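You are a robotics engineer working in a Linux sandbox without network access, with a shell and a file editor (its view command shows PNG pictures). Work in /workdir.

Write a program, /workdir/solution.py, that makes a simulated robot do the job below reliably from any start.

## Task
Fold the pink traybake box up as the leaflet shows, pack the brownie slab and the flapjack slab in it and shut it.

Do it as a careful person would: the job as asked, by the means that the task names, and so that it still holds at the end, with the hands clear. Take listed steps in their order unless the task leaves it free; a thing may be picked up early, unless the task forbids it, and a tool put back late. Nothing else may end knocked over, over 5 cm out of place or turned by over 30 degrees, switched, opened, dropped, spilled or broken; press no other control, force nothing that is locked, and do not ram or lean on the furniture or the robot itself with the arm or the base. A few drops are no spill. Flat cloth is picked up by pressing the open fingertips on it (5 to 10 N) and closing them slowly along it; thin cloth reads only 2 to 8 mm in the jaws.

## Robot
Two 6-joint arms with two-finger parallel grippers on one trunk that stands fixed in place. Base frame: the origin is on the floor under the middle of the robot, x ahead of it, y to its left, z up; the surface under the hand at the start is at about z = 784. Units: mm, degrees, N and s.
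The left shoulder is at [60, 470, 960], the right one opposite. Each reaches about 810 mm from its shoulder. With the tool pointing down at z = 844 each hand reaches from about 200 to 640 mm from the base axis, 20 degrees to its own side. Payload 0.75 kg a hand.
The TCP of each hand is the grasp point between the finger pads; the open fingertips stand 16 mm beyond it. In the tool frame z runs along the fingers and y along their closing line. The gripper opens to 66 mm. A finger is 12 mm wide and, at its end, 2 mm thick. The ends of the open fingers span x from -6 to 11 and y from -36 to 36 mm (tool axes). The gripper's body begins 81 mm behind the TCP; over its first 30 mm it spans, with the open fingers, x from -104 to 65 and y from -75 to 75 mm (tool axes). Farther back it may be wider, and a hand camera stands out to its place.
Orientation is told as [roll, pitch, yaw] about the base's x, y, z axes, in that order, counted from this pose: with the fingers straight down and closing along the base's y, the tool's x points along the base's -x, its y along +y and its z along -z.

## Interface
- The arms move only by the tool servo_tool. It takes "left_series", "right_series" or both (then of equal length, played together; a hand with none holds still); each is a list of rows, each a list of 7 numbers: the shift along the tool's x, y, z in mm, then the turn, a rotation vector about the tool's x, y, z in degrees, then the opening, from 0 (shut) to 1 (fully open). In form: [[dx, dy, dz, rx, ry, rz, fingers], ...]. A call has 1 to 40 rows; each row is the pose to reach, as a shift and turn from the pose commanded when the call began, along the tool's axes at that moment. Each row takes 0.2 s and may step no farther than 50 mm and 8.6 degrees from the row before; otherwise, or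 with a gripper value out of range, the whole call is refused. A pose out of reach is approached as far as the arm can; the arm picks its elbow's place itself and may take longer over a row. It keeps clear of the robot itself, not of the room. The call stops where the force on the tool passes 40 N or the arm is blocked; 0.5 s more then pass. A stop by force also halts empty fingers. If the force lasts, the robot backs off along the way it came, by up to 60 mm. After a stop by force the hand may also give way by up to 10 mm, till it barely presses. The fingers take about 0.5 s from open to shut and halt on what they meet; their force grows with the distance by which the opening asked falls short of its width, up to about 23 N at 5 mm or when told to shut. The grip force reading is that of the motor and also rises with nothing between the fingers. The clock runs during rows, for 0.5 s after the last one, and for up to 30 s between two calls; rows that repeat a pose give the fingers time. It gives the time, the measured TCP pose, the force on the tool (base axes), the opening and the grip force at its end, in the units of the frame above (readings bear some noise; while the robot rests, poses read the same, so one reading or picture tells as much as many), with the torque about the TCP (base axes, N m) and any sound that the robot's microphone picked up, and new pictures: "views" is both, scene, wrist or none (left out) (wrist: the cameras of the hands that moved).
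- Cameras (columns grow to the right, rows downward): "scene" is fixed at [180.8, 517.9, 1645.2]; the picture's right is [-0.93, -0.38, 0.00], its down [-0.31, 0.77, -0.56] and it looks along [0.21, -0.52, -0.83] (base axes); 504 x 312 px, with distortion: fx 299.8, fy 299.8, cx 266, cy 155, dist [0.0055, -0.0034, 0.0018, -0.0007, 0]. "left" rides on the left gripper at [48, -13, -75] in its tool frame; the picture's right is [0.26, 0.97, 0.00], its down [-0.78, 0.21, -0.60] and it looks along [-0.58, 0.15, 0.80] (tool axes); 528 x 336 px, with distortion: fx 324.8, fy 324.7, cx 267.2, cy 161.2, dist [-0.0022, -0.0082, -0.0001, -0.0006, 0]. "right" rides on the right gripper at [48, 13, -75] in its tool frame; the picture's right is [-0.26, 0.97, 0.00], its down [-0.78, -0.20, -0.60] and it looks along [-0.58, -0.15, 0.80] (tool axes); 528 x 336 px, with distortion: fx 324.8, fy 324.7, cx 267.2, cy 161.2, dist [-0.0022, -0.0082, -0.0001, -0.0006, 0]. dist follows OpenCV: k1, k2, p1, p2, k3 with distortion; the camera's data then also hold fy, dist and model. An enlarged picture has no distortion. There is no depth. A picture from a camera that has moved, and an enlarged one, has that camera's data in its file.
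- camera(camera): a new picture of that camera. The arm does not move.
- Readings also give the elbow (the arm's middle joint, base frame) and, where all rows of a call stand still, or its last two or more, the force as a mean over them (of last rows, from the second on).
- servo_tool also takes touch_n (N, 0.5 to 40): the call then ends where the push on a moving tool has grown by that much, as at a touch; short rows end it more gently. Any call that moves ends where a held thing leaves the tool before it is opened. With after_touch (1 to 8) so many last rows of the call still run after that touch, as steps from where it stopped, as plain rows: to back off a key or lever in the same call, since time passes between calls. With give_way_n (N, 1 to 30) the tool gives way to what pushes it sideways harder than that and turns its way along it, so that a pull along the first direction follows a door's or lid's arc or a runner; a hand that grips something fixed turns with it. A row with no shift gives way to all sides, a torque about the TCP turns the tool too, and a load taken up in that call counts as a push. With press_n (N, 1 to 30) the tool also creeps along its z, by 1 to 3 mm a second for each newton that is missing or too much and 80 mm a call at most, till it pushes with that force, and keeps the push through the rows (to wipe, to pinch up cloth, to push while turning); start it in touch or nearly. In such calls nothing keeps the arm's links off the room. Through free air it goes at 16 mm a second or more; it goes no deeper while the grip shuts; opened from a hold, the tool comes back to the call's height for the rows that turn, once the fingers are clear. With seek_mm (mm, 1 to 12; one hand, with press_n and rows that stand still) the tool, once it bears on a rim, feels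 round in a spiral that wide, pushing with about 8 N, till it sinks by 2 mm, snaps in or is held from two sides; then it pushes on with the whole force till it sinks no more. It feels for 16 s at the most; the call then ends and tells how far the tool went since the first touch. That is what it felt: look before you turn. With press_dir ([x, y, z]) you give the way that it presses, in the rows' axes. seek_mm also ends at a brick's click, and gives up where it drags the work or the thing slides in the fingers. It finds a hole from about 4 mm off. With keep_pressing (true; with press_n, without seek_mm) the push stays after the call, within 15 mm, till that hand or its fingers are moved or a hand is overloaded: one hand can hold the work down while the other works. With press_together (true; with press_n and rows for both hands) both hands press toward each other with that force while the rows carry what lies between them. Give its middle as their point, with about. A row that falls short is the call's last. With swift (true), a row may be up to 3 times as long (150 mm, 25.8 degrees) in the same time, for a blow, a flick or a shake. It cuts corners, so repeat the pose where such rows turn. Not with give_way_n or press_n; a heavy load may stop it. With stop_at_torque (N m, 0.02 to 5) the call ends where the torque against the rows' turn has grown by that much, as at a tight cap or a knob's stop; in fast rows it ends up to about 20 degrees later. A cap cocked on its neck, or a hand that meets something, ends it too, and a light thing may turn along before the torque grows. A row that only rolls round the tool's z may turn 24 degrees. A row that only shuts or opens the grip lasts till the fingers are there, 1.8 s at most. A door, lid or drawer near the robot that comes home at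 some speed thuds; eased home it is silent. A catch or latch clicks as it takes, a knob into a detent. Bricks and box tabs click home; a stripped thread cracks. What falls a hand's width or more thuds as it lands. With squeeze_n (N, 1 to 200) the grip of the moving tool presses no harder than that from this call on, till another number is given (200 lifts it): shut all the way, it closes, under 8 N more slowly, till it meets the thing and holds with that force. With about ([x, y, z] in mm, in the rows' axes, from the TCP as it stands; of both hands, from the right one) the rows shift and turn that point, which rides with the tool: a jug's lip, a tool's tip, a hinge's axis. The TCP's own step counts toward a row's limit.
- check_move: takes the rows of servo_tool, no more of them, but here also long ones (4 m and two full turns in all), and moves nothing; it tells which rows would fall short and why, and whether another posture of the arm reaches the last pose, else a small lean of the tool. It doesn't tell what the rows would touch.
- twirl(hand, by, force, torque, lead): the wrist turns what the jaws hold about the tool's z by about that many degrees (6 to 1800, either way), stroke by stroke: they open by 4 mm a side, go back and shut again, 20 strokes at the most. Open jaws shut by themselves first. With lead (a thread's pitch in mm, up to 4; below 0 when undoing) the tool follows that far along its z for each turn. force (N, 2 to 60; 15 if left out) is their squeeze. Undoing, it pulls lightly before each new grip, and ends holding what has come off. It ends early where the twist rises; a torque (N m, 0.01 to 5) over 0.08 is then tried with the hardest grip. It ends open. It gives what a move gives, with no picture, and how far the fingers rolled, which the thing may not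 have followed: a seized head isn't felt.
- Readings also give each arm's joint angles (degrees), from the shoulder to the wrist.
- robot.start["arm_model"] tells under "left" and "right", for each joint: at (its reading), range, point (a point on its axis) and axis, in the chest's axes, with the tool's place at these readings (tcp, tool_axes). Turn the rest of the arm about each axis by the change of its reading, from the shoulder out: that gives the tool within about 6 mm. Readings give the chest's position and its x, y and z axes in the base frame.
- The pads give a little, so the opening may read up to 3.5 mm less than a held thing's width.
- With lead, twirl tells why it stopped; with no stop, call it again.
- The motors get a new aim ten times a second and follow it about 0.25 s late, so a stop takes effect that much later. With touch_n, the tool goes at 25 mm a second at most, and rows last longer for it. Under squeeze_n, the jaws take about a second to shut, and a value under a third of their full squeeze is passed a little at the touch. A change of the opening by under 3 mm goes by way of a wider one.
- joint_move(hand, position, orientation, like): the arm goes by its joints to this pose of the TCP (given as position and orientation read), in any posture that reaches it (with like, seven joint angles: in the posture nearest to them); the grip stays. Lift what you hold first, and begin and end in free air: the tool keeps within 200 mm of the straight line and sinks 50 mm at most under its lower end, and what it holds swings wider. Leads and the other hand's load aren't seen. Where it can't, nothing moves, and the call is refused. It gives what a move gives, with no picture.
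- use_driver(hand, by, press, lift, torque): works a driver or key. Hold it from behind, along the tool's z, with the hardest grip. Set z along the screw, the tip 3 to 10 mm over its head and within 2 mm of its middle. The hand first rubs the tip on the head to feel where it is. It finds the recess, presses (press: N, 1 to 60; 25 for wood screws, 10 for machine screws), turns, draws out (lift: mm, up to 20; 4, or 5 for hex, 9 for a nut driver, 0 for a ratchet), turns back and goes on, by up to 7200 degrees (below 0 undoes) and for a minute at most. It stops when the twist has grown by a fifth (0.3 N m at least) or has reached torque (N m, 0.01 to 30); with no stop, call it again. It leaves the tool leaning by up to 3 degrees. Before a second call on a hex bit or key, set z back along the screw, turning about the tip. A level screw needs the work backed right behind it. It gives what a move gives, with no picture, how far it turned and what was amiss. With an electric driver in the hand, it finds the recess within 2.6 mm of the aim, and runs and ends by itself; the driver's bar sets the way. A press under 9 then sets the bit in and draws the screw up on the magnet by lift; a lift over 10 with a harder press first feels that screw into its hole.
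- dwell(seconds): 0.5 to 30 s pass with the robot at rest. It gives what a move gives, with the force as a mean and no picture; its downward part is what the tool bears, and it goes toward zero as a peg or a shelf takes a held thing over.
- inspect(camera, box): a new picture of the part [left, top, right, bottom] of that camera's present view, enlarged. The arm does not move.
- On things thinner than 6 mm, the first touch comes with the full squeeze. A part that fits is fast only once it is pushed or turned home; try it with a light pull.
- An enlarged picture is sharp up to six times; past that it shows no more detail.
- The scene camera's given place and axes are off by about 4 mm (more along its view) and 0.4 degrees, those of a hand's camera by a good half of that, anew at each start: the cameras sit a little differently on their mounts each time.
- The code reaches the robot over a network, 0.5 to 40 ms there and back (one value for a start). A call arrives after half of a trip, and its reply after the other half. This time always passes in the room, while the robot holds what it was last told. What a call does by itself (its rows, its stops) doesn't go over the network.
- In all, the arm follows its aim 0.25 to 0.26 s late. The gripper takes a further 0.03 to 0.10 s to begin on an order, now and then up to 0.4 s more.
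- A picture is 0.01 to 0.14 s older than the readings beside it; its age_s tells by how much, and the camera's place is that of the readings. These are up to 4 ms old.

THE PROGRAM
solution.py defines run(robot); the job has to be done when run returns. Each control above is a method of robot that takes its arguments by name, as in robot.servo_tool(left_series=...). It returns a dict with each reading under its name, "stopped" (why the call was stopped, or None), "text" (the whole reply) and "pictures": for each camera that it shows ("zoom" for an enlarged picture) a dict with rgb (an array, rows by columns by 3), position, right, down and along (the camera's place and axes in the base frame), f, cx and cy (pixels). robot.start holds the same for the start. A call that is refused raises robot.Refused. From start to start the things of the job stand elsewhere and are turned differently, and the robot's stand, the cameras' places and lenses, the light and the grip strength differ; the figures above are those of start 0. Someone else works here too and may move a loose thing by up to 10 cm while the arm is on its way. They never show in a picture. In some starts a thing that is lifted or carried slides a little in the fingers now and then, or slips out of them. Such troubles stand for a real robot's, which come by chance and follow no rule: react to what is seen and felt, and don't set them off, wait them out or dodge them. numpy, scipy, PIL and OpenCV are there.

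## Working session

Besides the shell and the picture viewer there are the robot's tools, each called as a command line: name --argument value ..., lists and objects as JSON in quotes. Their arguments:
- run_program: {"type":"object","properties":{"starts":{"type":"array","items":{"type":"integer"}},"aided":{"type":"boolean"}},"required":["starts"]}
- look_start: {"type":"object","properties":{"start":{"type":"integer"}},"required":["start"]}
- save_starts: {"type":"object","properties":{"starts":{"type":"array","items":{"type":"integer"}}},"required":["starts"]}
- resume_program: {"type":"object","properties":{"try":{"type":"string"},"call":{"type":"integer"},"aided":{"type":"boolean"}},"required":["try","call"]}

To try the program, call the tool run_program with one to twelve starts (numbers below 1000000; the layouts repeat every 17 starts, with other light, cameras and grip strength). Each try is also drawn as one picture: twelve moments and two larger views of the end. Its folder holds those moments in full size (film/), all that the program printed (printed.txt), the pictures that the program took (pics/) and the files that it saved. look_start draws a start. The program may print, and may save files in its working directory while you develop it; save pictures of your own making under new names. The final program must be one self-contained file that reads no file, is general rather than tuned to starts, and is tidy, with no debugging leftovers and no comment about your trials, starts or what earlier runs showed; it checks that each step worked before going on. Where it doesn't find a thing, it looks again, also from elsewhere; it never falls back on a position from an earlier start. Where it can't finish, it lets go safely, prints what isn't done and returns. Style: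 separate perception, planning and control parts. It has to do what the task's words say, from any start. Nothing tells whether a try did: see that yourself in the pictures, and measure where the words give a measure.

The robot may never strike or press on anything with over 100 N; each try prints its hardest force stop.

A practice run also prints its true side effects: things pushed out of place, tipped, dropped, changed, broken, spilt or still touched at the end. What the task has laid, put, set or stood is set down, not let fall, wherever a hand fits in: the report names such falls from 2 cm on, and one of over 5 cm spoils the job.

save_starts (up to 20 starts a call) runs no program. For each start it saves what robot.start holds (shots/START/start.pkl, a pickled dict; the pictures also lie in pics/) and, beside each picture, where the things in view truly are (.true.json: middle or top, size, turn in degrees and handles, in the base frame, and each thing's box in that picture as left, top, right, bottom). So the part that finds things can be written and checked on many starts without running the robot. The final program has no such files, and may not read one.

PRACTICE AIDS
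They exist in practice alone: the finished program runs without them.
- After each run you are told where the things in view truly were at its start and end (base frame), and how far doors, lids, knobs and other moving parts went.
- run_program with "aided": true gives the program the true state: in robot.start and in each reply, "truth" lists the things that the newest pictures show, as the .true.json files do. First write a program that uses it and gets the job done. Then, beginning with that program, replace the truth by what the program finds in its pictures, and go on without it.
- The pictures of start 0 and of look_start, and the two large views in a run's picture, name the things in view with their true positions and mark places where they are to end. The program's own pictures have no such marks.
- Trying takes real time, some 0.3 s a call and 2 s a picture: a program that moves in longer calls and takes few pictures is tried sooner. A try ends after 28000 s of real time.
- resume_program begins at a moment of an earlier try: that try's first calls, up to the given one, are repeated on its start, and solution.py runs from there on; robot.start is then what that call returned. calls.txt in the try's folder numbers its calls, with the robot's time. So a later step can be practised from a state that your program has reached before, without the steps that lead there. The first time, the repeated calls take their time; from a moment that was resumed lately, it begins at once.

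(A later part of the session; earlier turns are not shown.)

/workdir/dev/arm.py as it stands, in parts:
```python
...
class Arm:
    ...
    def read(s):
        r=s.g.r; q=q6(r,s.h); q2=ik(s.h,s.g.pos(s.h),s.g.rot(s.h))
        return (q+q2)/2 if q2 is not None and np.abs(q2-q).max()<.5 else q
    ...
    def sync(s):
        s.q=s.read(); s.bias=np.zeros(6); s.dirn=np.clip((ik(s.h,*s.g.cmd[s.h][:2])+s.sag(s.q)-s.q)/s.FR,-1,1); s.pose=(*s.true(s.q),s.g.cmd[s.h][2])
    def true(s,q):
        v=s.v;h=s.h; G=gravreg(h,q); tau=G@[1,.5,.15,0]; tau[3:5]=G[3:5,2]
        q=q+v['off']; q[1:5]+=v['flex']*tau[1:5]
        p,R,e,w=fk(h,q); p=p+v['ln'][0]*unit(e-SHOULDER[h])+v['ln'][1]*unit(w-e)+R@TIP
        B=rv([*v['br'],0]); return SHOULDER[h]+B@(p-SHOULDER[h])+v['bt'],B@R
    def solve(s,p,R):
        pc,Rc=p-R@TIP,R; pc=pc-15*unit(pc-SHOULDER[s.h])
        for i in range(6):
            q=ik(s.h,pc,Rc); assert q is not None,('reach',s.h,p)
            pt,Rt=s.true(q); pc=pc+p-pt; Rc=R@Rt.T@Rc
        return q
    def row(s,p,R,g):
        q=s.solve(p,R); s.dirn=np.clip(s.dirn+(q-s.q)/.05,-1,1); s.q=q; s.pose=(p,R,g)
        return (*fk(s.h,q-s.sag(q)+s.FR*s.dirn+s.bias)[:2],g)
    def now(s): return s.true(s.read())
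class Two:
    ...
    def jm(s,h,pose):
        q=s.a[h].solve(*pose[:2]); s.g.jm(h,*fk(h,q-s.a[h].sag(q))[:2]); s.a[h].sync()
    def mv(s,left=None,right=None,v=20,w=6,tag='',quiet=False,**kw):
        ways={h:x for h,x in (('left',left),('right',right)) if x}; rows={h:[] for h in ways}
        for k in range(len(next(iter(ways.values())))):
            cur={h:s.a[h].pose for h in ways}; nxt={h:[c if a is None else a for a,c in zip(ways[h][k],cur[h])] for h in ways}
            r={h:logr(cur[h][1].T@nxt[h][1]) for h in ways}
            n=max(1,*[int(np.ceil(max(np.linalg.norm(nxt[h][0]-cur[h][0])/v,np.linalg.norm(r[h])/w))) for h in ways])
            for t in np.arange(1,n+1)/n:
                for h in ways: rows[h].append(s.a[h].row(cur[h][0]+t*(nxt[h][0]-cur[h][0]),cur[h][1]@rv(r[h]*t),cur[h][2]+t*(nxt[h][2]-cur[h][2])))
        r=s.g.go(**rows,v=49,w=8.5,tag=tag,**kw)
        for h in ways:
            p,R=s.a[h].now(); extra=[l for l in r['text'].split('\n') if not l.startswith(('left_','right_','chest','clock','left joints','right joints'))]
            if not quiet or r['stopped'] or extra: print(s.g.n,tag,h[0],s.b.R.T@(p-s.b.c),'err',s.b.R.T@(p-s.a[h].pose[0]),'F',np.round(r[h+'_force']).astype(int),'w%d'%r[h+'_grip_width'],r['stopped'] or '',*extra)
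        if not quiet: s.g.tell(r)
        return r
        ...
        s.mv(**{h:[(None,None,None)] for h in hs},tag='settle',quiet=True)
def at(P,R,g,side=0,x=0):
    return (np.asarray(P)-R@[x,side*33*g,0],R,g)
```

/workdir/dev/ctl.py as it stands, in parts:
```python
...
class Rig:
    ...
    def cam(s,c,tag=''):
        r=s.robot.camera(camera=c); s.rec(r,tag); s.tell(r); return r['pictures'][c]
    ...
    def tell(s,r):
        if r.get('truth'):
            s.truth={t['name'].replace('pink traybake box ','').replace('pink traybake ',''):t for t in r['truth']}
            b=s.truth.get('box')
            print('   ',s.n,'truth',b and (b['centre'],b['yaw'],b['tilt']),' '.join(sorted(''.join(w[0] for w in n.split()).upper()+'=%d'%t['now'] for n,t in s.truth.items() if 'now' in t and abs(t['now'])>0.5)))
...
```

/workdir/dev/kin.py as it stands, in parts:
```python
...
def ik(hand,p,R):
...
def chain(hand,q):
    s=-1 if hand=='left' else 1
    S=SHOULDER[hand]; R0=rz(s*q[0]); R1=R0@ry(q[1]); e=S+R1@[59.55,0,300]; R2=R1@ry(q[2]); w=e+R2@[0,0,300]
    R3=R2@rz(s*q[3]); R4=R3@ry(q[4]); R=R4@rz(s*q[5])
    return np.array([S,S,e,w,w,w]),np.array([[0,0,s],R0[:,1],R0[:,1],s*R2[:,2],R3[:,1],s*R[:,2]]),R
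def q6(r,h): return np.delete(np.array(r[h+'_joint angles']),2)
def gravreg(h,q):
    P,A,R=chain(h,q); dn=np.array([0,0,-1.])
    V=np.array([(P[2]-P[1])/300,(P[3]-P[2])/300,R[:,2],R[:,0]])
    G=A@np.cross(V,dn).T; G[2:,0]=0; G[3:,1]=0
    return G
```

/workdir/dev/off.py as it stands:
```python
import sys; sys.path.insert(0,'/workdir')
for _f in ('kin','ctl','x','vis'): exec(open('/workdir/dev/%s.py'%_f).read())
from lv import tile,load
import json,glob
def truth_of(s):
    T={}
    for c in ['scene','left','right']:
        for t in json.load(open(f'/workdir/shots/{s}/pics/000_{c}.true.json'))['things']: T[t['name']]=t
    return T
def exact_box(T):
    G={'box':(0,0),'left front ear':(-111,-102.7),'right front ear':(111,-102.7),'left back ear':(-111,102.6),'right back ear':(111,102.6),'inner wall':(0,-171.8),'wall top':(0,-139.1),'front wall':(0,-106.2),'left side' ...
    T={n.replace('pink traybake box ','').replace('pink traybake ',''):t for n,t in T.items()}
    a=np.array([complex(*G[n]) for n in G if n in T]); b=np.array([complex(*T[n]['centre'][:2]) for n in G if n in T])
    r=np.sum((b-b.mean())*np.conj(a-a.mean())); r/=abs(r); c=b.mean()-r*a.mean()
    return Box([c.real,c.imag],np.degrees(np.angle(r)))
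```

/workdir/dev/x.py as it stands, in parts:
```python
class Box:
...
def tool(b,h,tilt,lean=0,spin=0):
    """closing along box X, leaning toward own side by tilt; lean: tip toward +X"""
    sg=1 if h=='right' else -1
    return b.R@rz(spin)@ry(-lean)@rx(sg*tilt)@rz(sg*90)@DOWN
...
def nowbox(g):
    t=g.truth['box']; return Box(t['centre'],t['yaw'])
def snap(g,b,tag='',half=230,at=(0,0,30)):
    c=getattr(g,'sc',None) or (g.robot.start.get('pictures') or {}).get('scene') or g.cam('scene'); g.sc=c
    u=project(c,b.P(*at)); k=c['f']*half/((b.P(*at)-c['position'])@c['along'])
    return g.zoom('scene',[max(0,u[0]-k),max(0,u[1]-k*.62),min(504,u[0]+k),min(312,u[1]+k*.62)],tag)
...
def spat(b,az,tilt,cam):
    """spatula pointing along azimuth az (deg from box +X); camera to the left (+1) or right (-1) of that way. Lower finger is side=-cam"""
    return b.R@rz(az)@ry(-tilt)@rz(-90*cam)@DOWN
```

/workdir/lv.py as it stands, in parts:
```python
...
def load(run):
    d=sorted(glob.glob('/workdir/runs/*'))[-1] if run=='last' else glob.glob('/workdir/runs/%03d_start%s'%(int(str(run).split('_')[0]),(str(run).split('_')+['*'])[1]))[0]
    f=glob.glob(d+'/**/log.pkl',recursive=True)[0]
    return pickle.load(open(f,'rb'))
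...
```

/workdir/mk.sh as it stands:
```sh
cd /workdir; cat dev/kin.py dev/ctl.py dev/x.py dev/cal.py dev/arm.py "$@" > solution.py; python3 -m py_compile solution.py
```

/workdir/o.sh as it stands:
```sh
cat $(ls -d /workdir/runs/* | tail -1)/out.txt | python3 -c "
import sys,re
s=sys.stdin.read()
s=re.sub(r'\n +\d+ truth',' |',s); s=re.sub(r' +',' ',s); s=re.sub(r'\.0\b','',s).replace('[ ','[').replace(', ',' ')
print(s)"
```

View /workdir/pics/m.png

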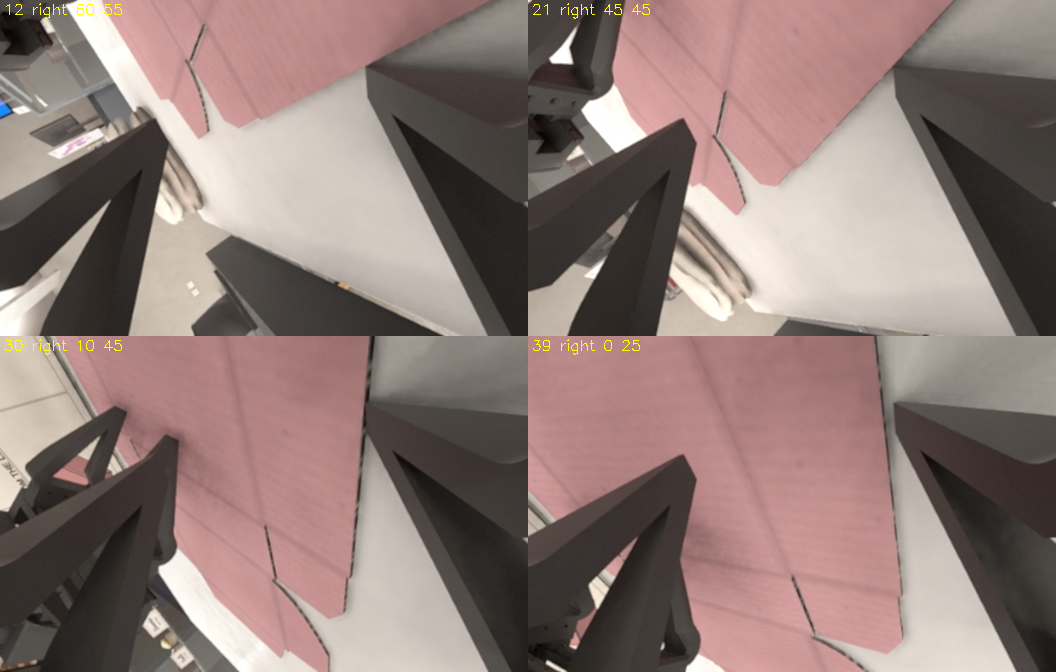

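```bash
cd /workdir && cat >> dev/kin.py <<'EOF'
def jac(h,q,p):
    P,A,R=chain(h,q); return np.vstack([np.cross(A,(p-P)/1000).T,A.T])
EOF
cat > /tmp/t.py <<'EOF'
exec(open('/workdir/dev/off.py').read())
np.set_printoptions(precision=3)
for runs in (['5','7','6_10'],['6_28','12'],['6_15']):
  for h in ('left','right'):
    X=[];Y=[];G=[]
    for run in runs:
      for e in load(run):
        r=e['r']
        if h+'_force' not in r or 'pictures' in r and r['pictures'] or any('reach' in k for k in r): continue
        qc=ik(h,*e['cmd'][h][:2]); q=q6(r,h)
        if np.abs(qc-q).max()>8: continue
        X.append(jac(h,q,np.array(r[h+'_position'])).T@np.r_[r[h+'_force'],r[h+'_wrist_torque']]); Y.append(q-qc); G.append(gravreg(h,q))
    X=np.array(X);Y=np.array(Y);G=np.array(G)
    print(runs,h,len(X))
    for j in range(6):
        A=np.column_stack([X[:,j],G[:,j,:3]]); c=np.linalg.lstsq(A,Y[:,j],rcond=1e-6)[0]
        print('  ',j,c,'rms %.2f of %.2f'%(np.std(Y[:,j]-A@c),np.std(Y[:,j])),'tau sd %.2f'%X[:,j].std())
EOF
python3 /tmp/t.py | head -28
```

```text
['5', '7', '6_10'] left 120
   0 [0.025 0.    0.    0.   ] rms 0.12 of 0.12 tau sd 0.43
   1 [0.243 0.106 0.67  0.759] rms 0.46 of 0.79 tau sd 2.87
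   2 [0.245 0.    0.47  0.307] rms 0.20 of 0.36 tau sd 1.29
   3 [0.435 0.    0.    0.971] rms 0.26 of 0.35 tau sd 0.22
   4 [0.133 0.    0.    1.27 ] rms 0.27 of 0.31 tau sd 0.79
   5 [0.07 0.   0.   0.  ] rms 0.25 of 0.25 tau sd 0.05
['5', '7', '6_10'] right 120
   0 [0.233 0.    0.    0.   ] rms 0.22 of 0.27 tau sd 0.70
   1 [0.209 0.684 0.572 0.36 ] rms 0.69 of 0.79 tau sd 1.77
   2 [0.248 0.    0.408 0.299] rms 0.27 of 0.49 tau sd 1.65
   3 [0.435 0.    0.    0.532] rms 0.18 of 0.27 tau sd 0.29
   4 [-0.032  0.     0.     0.233] rms 0.24 of 0.24 tau sd 1.09
   5 [4.777 0.    0.    0.   ] rms 0.30 of 0.36 tau sd 0.04
['6_28', '12'] left 112
   0 [0.084 0.    0.    0.   ] rms 0.14 of 0.15 tau sd 0.43
   1 [0.28  0.643 0.567 1.079] rms 0.48 of 0.84 tau sd 3.24
   2 [ 0.176 -0.     0.476 -0.031] rms 0.17 of 0.35 tau sd 1.56
   3 [1.107 0.    0.    0.672] rms 0.16 of 0.38 tau sd 0.42
   4 [0.038 0.    0.    0.769] rms 0.22 of 0.24 tau sd 0.83
   5 [ 1.71  0.    0.   -0.  ] rms 0.27 of 0.31 tau sd 0.06
['6_28', '12'] right 112
   0 [0.485 0.    0.    0.   ] rms 0.27 of 0.35 tau sd 0.48
   1 [0.595 0.083 0.618 0.559] rms 0.47 of 0.63 tau sd 0.71
   2 [ 0.287 -0.     0.378  0.233] rms 0.18 of 0.33 tau sd 0.95
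   3 [0.215 0.    0.    0.671] rms 0.34 of 0.39 tau sd 0.15
   4 [-0.005  0.     0.     0.281] rms 0.20 of 0.22 tau sd 0.72
   5 [1.592 0.    0.    0.   ] rms 0.36 of 0.36 tau sd 0.04
```

```bash
cd /workdir && cat > /tmp/t.py <<'EOF'
exec(open('/workdir/dev/off.py').read())
np.set_printoptions(precision=2)
for run,h,ns in (('5','left',[13,14,15,16]),('5','right',[17,18,19,20,24,28,30,32,34,38]),('7','right',[5,6,7,9,11]),('12','right',[8,9,10,11,13,35,36,37,38,40])):
  for e in load(run):
    if e['n'] in ns:
        r=e['r']; qc=ik(h,*e['cmd'][h][:2]); q=q6(r,h)
        print(run,h[0],e['n'],q-qc,jac(h,q,np.array(r[h+'_position'])).T@np.r_[r[h+'_force'],r[h+'_wrist_torque']],r[h+'_wrist_torque'])
EOF
python3 /tmp/t.py
```

```text
5 l 13 [ 0.18  0.19  0.54 -0.77  0.34  0.49] [ 0.51 -0.73  0.33  0.01  0.57 -0.01] [0.04, 0.12, -0.09]
5 l 14 [ 0.08 -0.05  0.5  -0.66  0.46  0.23] [ 0.21 -2.93  0.16 -0.07  0.82 -0.07] [0.11, -0.05, -0.05]
5 l 15 [ 0.08 -0.59  0.38 -0.76  0.47  0.18] [-0.25 -5.04 -1.02  0.07  0.6  -0.1 ] [0.11, -0.16, -0.01]
5 l 16 [ 0.08 -0.95  0.17 -0.58  0.77  0.14] [ 0.55 -7.44 -1.33  0.25  1.35 -0.11] [0.11, -0.07, -0.08]
5 r 17 [-0.1   0.28  0.38 -0.29  0.02 -0.25] [-0.52 -1.24 -0.83  0.04 -0.18 -0.05] [-0.04, 0.04, 0.09]
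5 r 18 [-0.2  -0.28  0.25 -0.    0.34  0.12] [ 0.08 -4.48 -1.15  0.47  1.17  0.05] [-0.16, 0.36, 0.2]
5 r 19 [-0.2  -0.57  0.2   0.19  0.49  0.36] [-0.7  -7.53 -2.52  0.7   1.32  0.06] [-0.22, 0.53, 0.31]
5 r 20 [-0.4  -0.86  0.06  0.39  0.84  0.69] [-0.92 -8.48 -1.55  0.62  2.67  0.13] [-0.29, 0.77, 0.4]
5 r 24 [-1.01  0.04 -1.04  0.61 -0.39  1.41] [-1.17 -8.33 -7.15  1.56 -2.42  0.17] [-0.07, 0.27, -0.02]
5 r 28 [-1.54  0.16 -1.3   0.42 -0.39  1.52] [-2.02 -7.58 -6.67  1.27 -2.33  0.17] [-0.06, 0.25, -0.03]
5 r 30 [-1.26  1.2  -0.76  0.26 -0.42  0.33] [-2.   -4.48 -4.71  0.78 -2.12  0.12] [0.05, 0.06, -0.11]
5 r 32 [-0.58  2.36 -0.29 -0.24 -0.04 -0.2 ] [-1.28  0.09 -1.79  0.07 -1.58  0.  ] [0.03, -0.07, -0.05]
5 r 34 [-0.09  2.39 -0.11 -0.49  0.29 -0.01] [-1.23  0.73 -1.41 -0.08 -1.32 -0.06] [-0.06, 0.09, 0.14]
5 r 38 [ 0.27  0.27  0.88 -0.13 -0.12 -0.06] [ 0.85  0.1   1.65 -0.09  1.21  0.01] [0.09, -0.08, -0.07]
7 r 5 [ 0.04  2.9  -0.19  0.06  0.3  -0.08] [ 0.14  0.79 -0.46  0.05 -1.2   0.02] [0.04, -0.05, -0.07]
7 r 6 [ 0.01  0.25  0.56 -0.3  -0.06 -0.01] [-0.66 -3.37 -1.91  0.31 -0.29  0.02] [-0.21, -0.04, 0.0]
7 r 7 [-0.6   2.08  0.15 -0.18 -0.11 -0.54] [-2.07 -0.31 -2.33 -0.14 -2.53 -0.08] [-0.08, 0.01, 0.11]
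7 r 9 [-0.74  2.71  0.16 -0.41 -0.17 -0.12] [-1.52  1.58 -0.52 -0.39 -1.68 -0.01] [0.09, -0.1, -0.08]
7 r 11 [-0.12  2.47 -0.05 -0.21  0.17 -0.11] [-1.79  0.6  -1.82 -0.06 -2.37  0.05] [-0.02, 0.12, 0.03]
12 r 8 [-0.19  1.8   0.43 -0.26 -0.13  0.07] [-0.29  1.45  0.06 -0.03 -0.23 -0.06] [-0.07, 0.02, 0.07]
12 r 9 [ 0.09  0.02  0.87 -0.11 -0.29 -0.27] [ 0.41 -1.38  0.57  0.01 -0.1  -0.  ] [-0.2, 0.12, -0.02]
12 r 10 [ 1.31  0.19  0.42  0.65 -0.37 -0.27] [ 1.58 -1.14  0.68 -0.04 -0.24  0.12] [0.01, 0.11, -0.07]
12 r 11 [ 1.67  0.22  0.49 -0.16 -0.19  0.44] [ 2.25 -1.44  0.74 -0.13 -0.21  0.12] [0.1, 0.04, -0.07]
12 r 13 [-0.21  1.82  0.05 -0.44  0.09  0.09] [ 0.14  1.94 -0.03 -0.03 -0.19 -0.02] [0.08, -0.12, -0.04]
12 r 35 [-0.15  0.34  0.85 -0.1   0.38 -0.19] [-0.86  0.18  1.45 -0.08  1.22 -0.04] [-0.17, 0.01, -0.03]
12 r 36 [ 0.06  0.25  0.7   0.47  0.35 -0.47] [-0.17 -0.8   0.94  0.12  1.11 -0.04] [-0.11, 0.14, -0.01]
12 r 37 [ 1.03  0.18  0.82  0.43  0.22 -0.13] [ 0.26 -0.11  1.39  0.22  1.11  0.  ] [-0.02, -0.06, -0.01]
12 r 38 [ 1.15  0.03  1.1   0.45  0.06 -0.02] [ 1.01 -1.42  0.84  0.49  1.22  0.01] [-0.11, 0.2, -0.06]
12 r 40 [-0.04  2.16  0.71  0.37 -0.01  0.02] [ 0.    1.73  0.68  0.22 -0.26  0.02] [0.15, 0.01, 0.04]
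```

```bash
cd /workdir
python3 - <<'EOF'
s=open('dev/arm.py').read()
s=s.replace("""    def row(s,p,R,g):
        q=s.solve(p,R); s.dirn=np.clip(s.dirn+(q-s.q)/.05,-1,1); s.q=q; s.pose=(p,R,g)
""","""    C=np.array([.75,.216,.252,.73,1.,5.])
    def row(s,p,R,g,F=np.zeros(3)):
        q=s.solve(p,R); q=q+s.C*(jac(s.h,q,p)[:3].T@F); s.dirn=np.clip(s.dirn+(q-s.q)/.05,-1,1); s.q=q; s.pose=(p,R,g,F)
""").replace("s.pose=(*s.true(s.q),s.g.cmd[s.h][2])","s.pose=(*s.true(s.q),s.g.cmd[s.h][2],np.zeros(3))")
s=s.replace("zip(ways[h][k],cur[h])","zip((*ways[h][k],np.zeros(3)),cur[h])").replace("cur[h][2]+t*(nxt[h][2]-cur[h][2])))","cur[h][2]+t*(nxt[h][2]-cur[h][2]),cur[h][3]+t*(nxt[h][3]-cur[h][3])))")
s=s.replace("def at(P,R,g,side=0,x=0):\n    return (np.asarray(P)-R@[x,side*33*g,0],R,g)","def at(P,R,g,side=0,x=0,F=(0,0,0)):\n    return (np.asarray(P)-R@[x,side*33*g,0],R,g,np.array(F,float))")
open('dev/arm.py','w').write(s)
EOF
cat > dev/e4.py <<'EOF'
def main(g):
    b=Box([455,19.1],-4.43); t=Two(g,28,b)
    RL=tool(b,'left',35); RR=spat(b,0,25,-1)
    t.jm('left',at(b.P(0,250,150),RL,1)); t.jm('right',at(b.P(-150,-60,120),RR,1))
    t.mv(left=[at(b.P(35,10,40),RL,1,0,5)],quiet=1)
    t.mv(left=[at(b.P(35,10,3),RL,1,0,5),at(b.P(35,10,3),RL,1,0,5,F=(0,0,-18))],v=8)
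    g.cam('scene')
    for az,tl in ((0,12),(10,45),(0,25)):
        bb=nowbox(g); R=spat(b,az,tl,-1)
        P=lambda d,z,f=0,R=R:at(bb.P(-140.7+d,-10,z),R,1,1,F=b.R@[f,0,0])
        print('--',az,tl)
        t.mv(right=[P(-5,40)],quiet=1); t.mv(right=[P(-5,8)],v=8,quiet=1)
        t.mv(right=[P(-4,0)],v=4,tag='down')
        t.mv(right=[P(0,1,2),P(0,1,4),P(0,1,6)],v=4,tag='in'); g.cam('right','%d %d'%(az,tl))
        t.mv(right=[P(0,6,6)],v=2,tag='up')
        t.mv(right=[P(1,12,5)],v=2,tag='up'); g.cam('right','%d %d'%(az,tl))
        if g.truth['left side']['now']>5: break
        t.mv(right=[P(0,20),P(-12,50)],v=10,tag='out')
    else: return
    for x,z in ((120,20),(150,15),(105,35),(135,20),(83,42),(125,25),(65,42),(115,35),(50,38),(100,42)):
        t.mv(right=[P(140.7-x,z,0,spat(b,0,30,-1))],v=6,tag='%d,%d'%(x,z))
    g.r=g.robot.dwell(seconds=20); g.tell(g.r)
    snap(g,b)
EOF
sh mk.sh dev/e4.py
```

```text
(no output)
```

run_program --starts '[28]' --aided true

```text
start 28: the program ran to its end; ended at 38 s after 32 calls; force stops 0; side effects: bake box is still touched; picture: runs/013_start28/film.png
truly, at the start (base frame, mm): pink traybake box middle [455.0, 19.0, 785.0], turned -4.0 degrees; brownie slab middle [311.0, -239.0, 793.0], turned 87.0 degrees; pink traybake box inside top [455.0, 21.0, 787.0], turned -4.0 degrees; flapjack slab middle [487.0, -265.0, 793.0], turned -16.0 degrees; pink traybake box left side middle [344.0, 28.0, 785.0], turned to -0.0 degrees (shut 90.0, open 0.0); pink traybake box left back ear middle [352.0, 130.0, 785.0], turned to 0.0 degrees (shut 90.0, open 0.0); pink traybake box left front ear middle [336.0, -75.0, 785.0], turned to -0.0 degrees (shut 90.0, open 0.0); pink traybake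 box back wall middle [463.0, 125.0, 785.0], turned to -0.0 degrees (shut 90.0, open 0.0); pink traybake box front wall middle [447.0, -87.0, 785.0], turned to -0.0 degrees (shut 90.0, open 0.0); pink traybake box left lid wing middle [372.0, 237.0, 785.0], turned to 0.0 degrees (shut 90.0, open 0.0); pink traybake box wall top middle [444.0, -120.0, 785.0], turned to -0.0 degrees (shut 90.0, open 0.0); pink traybake box lid middle [471.0, 226.0, 785.0], turned to 0.0 degrees (shut 90.0, open 0.0); pink traybake box right side middle [566.0, 10.0, 785.0], turned to -0.0 degrees (shut 90.0, open 0.0); pink traybake box inner wall middle [442.0, -152.0, 785.0], turned to 0.0 degrees (shut 90.0, open 0.0); pink traybake box right back ear middle [574.0, 113.0, 785.0], turned to 0.0 degrees (shut 90.0, open 0.0); pink traybake box right front ear middle [558.0, -92.0, 785.0], turned to -0.0 degrees (shut 90.0, open 0.0)
truly, at the end (base frame, mm): pink traybake box middle [455.0, 20.0, 785.0], turned -5.0 degrees; brownie slab middle [311.0, -239.0, 793.0], turned 87.0 degrees; pink traybake box inside top [455.0, 21.0, 787.0], turned -5.0 degrees; flapjack slab middle [487.0, -265.0, 793.0], turned -16.0 degrees; pink traybake box right side middle [565.0, 11.0, 785.0], turned to 0.1 degrees (shut 90.0, open 0.0); pink traybake box left side middle [344.0, 28.0, 785.0], turned to 0.0 degrees (shut 90.0, open 0.0); pink traybake box back wall middle [463.0, 125.0, 785.0], turned to 0.1 degrees (shut 90.0, open 0.0); pink traybake box right back ear middle [573.0, 113.0, 785.0], turned to 0.1 degrees (shut 90.0, open 0.0); pink traybake box front wall middle [446.0, -86.0, 785.0], turned to 0.0 degrees (shut 90.0, open 0.0); pink traybake box left front ear middle [336.0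, -74.0, 785.0], turned to -0.0 degrees (shut 90.0, open 0.0); pink traybake box left back ear middle [352.0, 131.0, 785.0], turned to 0.0 degrees (shut 90.0, open 0.0); pink traybake box right front ear middle [557.0, -92.0, 785.0], turned to 0.0 degrees (shut 90.0, open 0.0); pink traybake box wall top middle [443.0, -119.0, 785.0], turned to -0.0 degrees (shut 90.0, open 0.0); pink traybake box inner wall middle [441.0, -152.0, 785.0], turned to -0.0 degrees (shut 90.0, open 0.0); pink traybake box lid middle [471.0, 226.0, 785.0], turned to -0.0 degrees (shut 90.0, open 0.0); pink traybake box right lid wing middle [570.0, 222.0, 785.0], turned to 0.0 degrees (shut 90.0, open 0.0)
truly, parts that move: pink traybake box left side turns from 90 (shut) to 0 (open) degrees: -0 at the start, -0 to -0 on the way, 0 at the end; pink traybake box left back ear turns from 90 (shut) to 0 (open) degrees: 0 at the start, 0 to 0 on the way, 0 at the end; pink traybake box left front ear turns from 90 (shut) to 0 (open) degrees: -0 at the start, -0 to -0 on the way, -0 at the end; pink traybake box back wall turns from 90 (shut) to 0 (open) degrees: -0 at the start, -0 to 0.1 on the way, 0.1 at the end; pink traybake box front wall turns from 90 (shut) to 0 (open) degrees: -0 at the start, -0 to -0 on the way, 0 at the end; pink traybake box left lid wing turns from 90 (shut) to 0 (open) degrees: 0 at the start, 0 to 0 on the way, 0 at the end; pink traybake box wall top turns from 90 (shut) to 0 (open) degrees: -0 at the start, -0 to -0 on the way, -0 at the end; pink traybake box lid turns from 90 (shut) to 0 (open) degrees: 0 at the start, 0 to 0 on the way, -0 at the end
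```

```bash
cd /workdir && sh o.sh | cut -c1-200
```

```text
4 l [34.2 4.4 6.5] err [-0.8 -1.5 0.6] F [7 -7 20] w65 | ([455 19 785] -4 0) | ([455 19 785] -4 0) 
-- 0 12
8 down r [-112.2 -10.9 8.2] err [0.1 0.3 1.3] F [1 1 2] w65 | ([455 19 785] -4 0) 
9 in r [-83.6 -19.1 12.4] err [24.7 -7.9 4.5] F [0 1 -1] w65 | ([455 19 785] -4 0) | ([455 19 785] -4 0) 
11 up r [-83.4 -19.2 16.2] err [25. -8. 3.3] F [2 1 -3] w65 | ([455 19 785] -5 0) 
12 up r [-86.6 -17.3 21.5] err [20.8 -6.2 2.7] F [1 3 -2] w65 | ([455 19 785] -5 0) | ([455 19 785] -5 0) 
14 out r [-121.4 -12.1 54.7] err [-1.1 -0.8 -2.1] F [1 1 -3] w65 | ([455 19 785] -5 0) 
-- 10 45
17 down r [-122.5 -4.5 23.7] err [-0.7 0.1 0.3] F [-1 -1 2] w65 | ([455 19 785] -5 0) 
18 in r [-117.1 -4.2 26.1] err [0.7 0.5 1.7] F [-5 -1 1] w65 | ([455 19 785] -5 0) | ([455 19 785] -5 0) 
20 up r [-93.3 -14.9 33.3] err [24.5 -10.3 3.9] F [1 3 -4] w65 | ([455 19 785] -5 0) 
21 up r [-98.1 -11.7 40.5] err [18.7 -7. 5.2] F [3 5 -2] w65 | ([455 19 785] -5 0) | ([455 19 785] -5 0) 
23 out r [-130.2 -4.4 73.8] err [-0.3 0.1 0.5] F [-1 0 -3] w65 | ([455 19 785] -5 0) 
-- 0 25
26 down r [-115.6 -9.2 13.6] err [-0.7 -0.5 -0.4] F [-2 0 5] w65 | ([455 19 785] -5 0) 
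27 in r [-85.8 -18. 18.5] err [25.1 -9.3 3.6] F [-1 -3 0] w65 | ([455 19 785] -5 0) | ([455 19 785] -5 0) 
29 up r [-84.8 -16.1 24.9] err [26.1 -7.4 4.9] F [3 6 -1] w65 | ([455 19 785] -5 0) 
30 up r [-90.3 -16.2 27.6] err [19.5 -7.5 1.6] F [1 1 -2] w65 | ([455 20 785] -5 0) | ([455 20 785] -5 0) 
32 out r [-122.5 -8. 64.7] err [0.3 0.6 0.7] F [0 2 -4] w65 | ([455 20 785] -5 0) 
```

```bash
cd /workdir && ls && cat mk.sh o.sh && wc -l dev/*.py
```

```text
__pycache__
dev
geo.py
lv.py
mk.sh
mont.py
o.sh
pics
runs
shots
solution.py
start0
cd /workdir; cat dev/kin.py dev/ctl.py dev/x.py dev/cal.py dev/arm.py "$@" > solution.py; python3 -m py_compile solution.py
cat $(ls -d /workdir/runs/* | tail -1)/out.txt | python3 -c "
import sys,re
s=sys.stdin.read()
s=re.sub(r'\n +\d+ truth',' |',s); s=re.sub(r' +',' ',s); s=re.sub(r'\.0\b','',s).replace('[ ','[').replace(', ',' ')
print(s)"
   55 dev/arm.py
    1 dev/cal.py
   76 dev/ctl.py
   17 dev/e1.py
   17 dev/e2.py
   22 dev/e3.py
   23 dev/e4.py
   48 dev/kin.py
   15 dev/off.py
   60 dev/vis.py
   24 dev/x.py
  358 total
```

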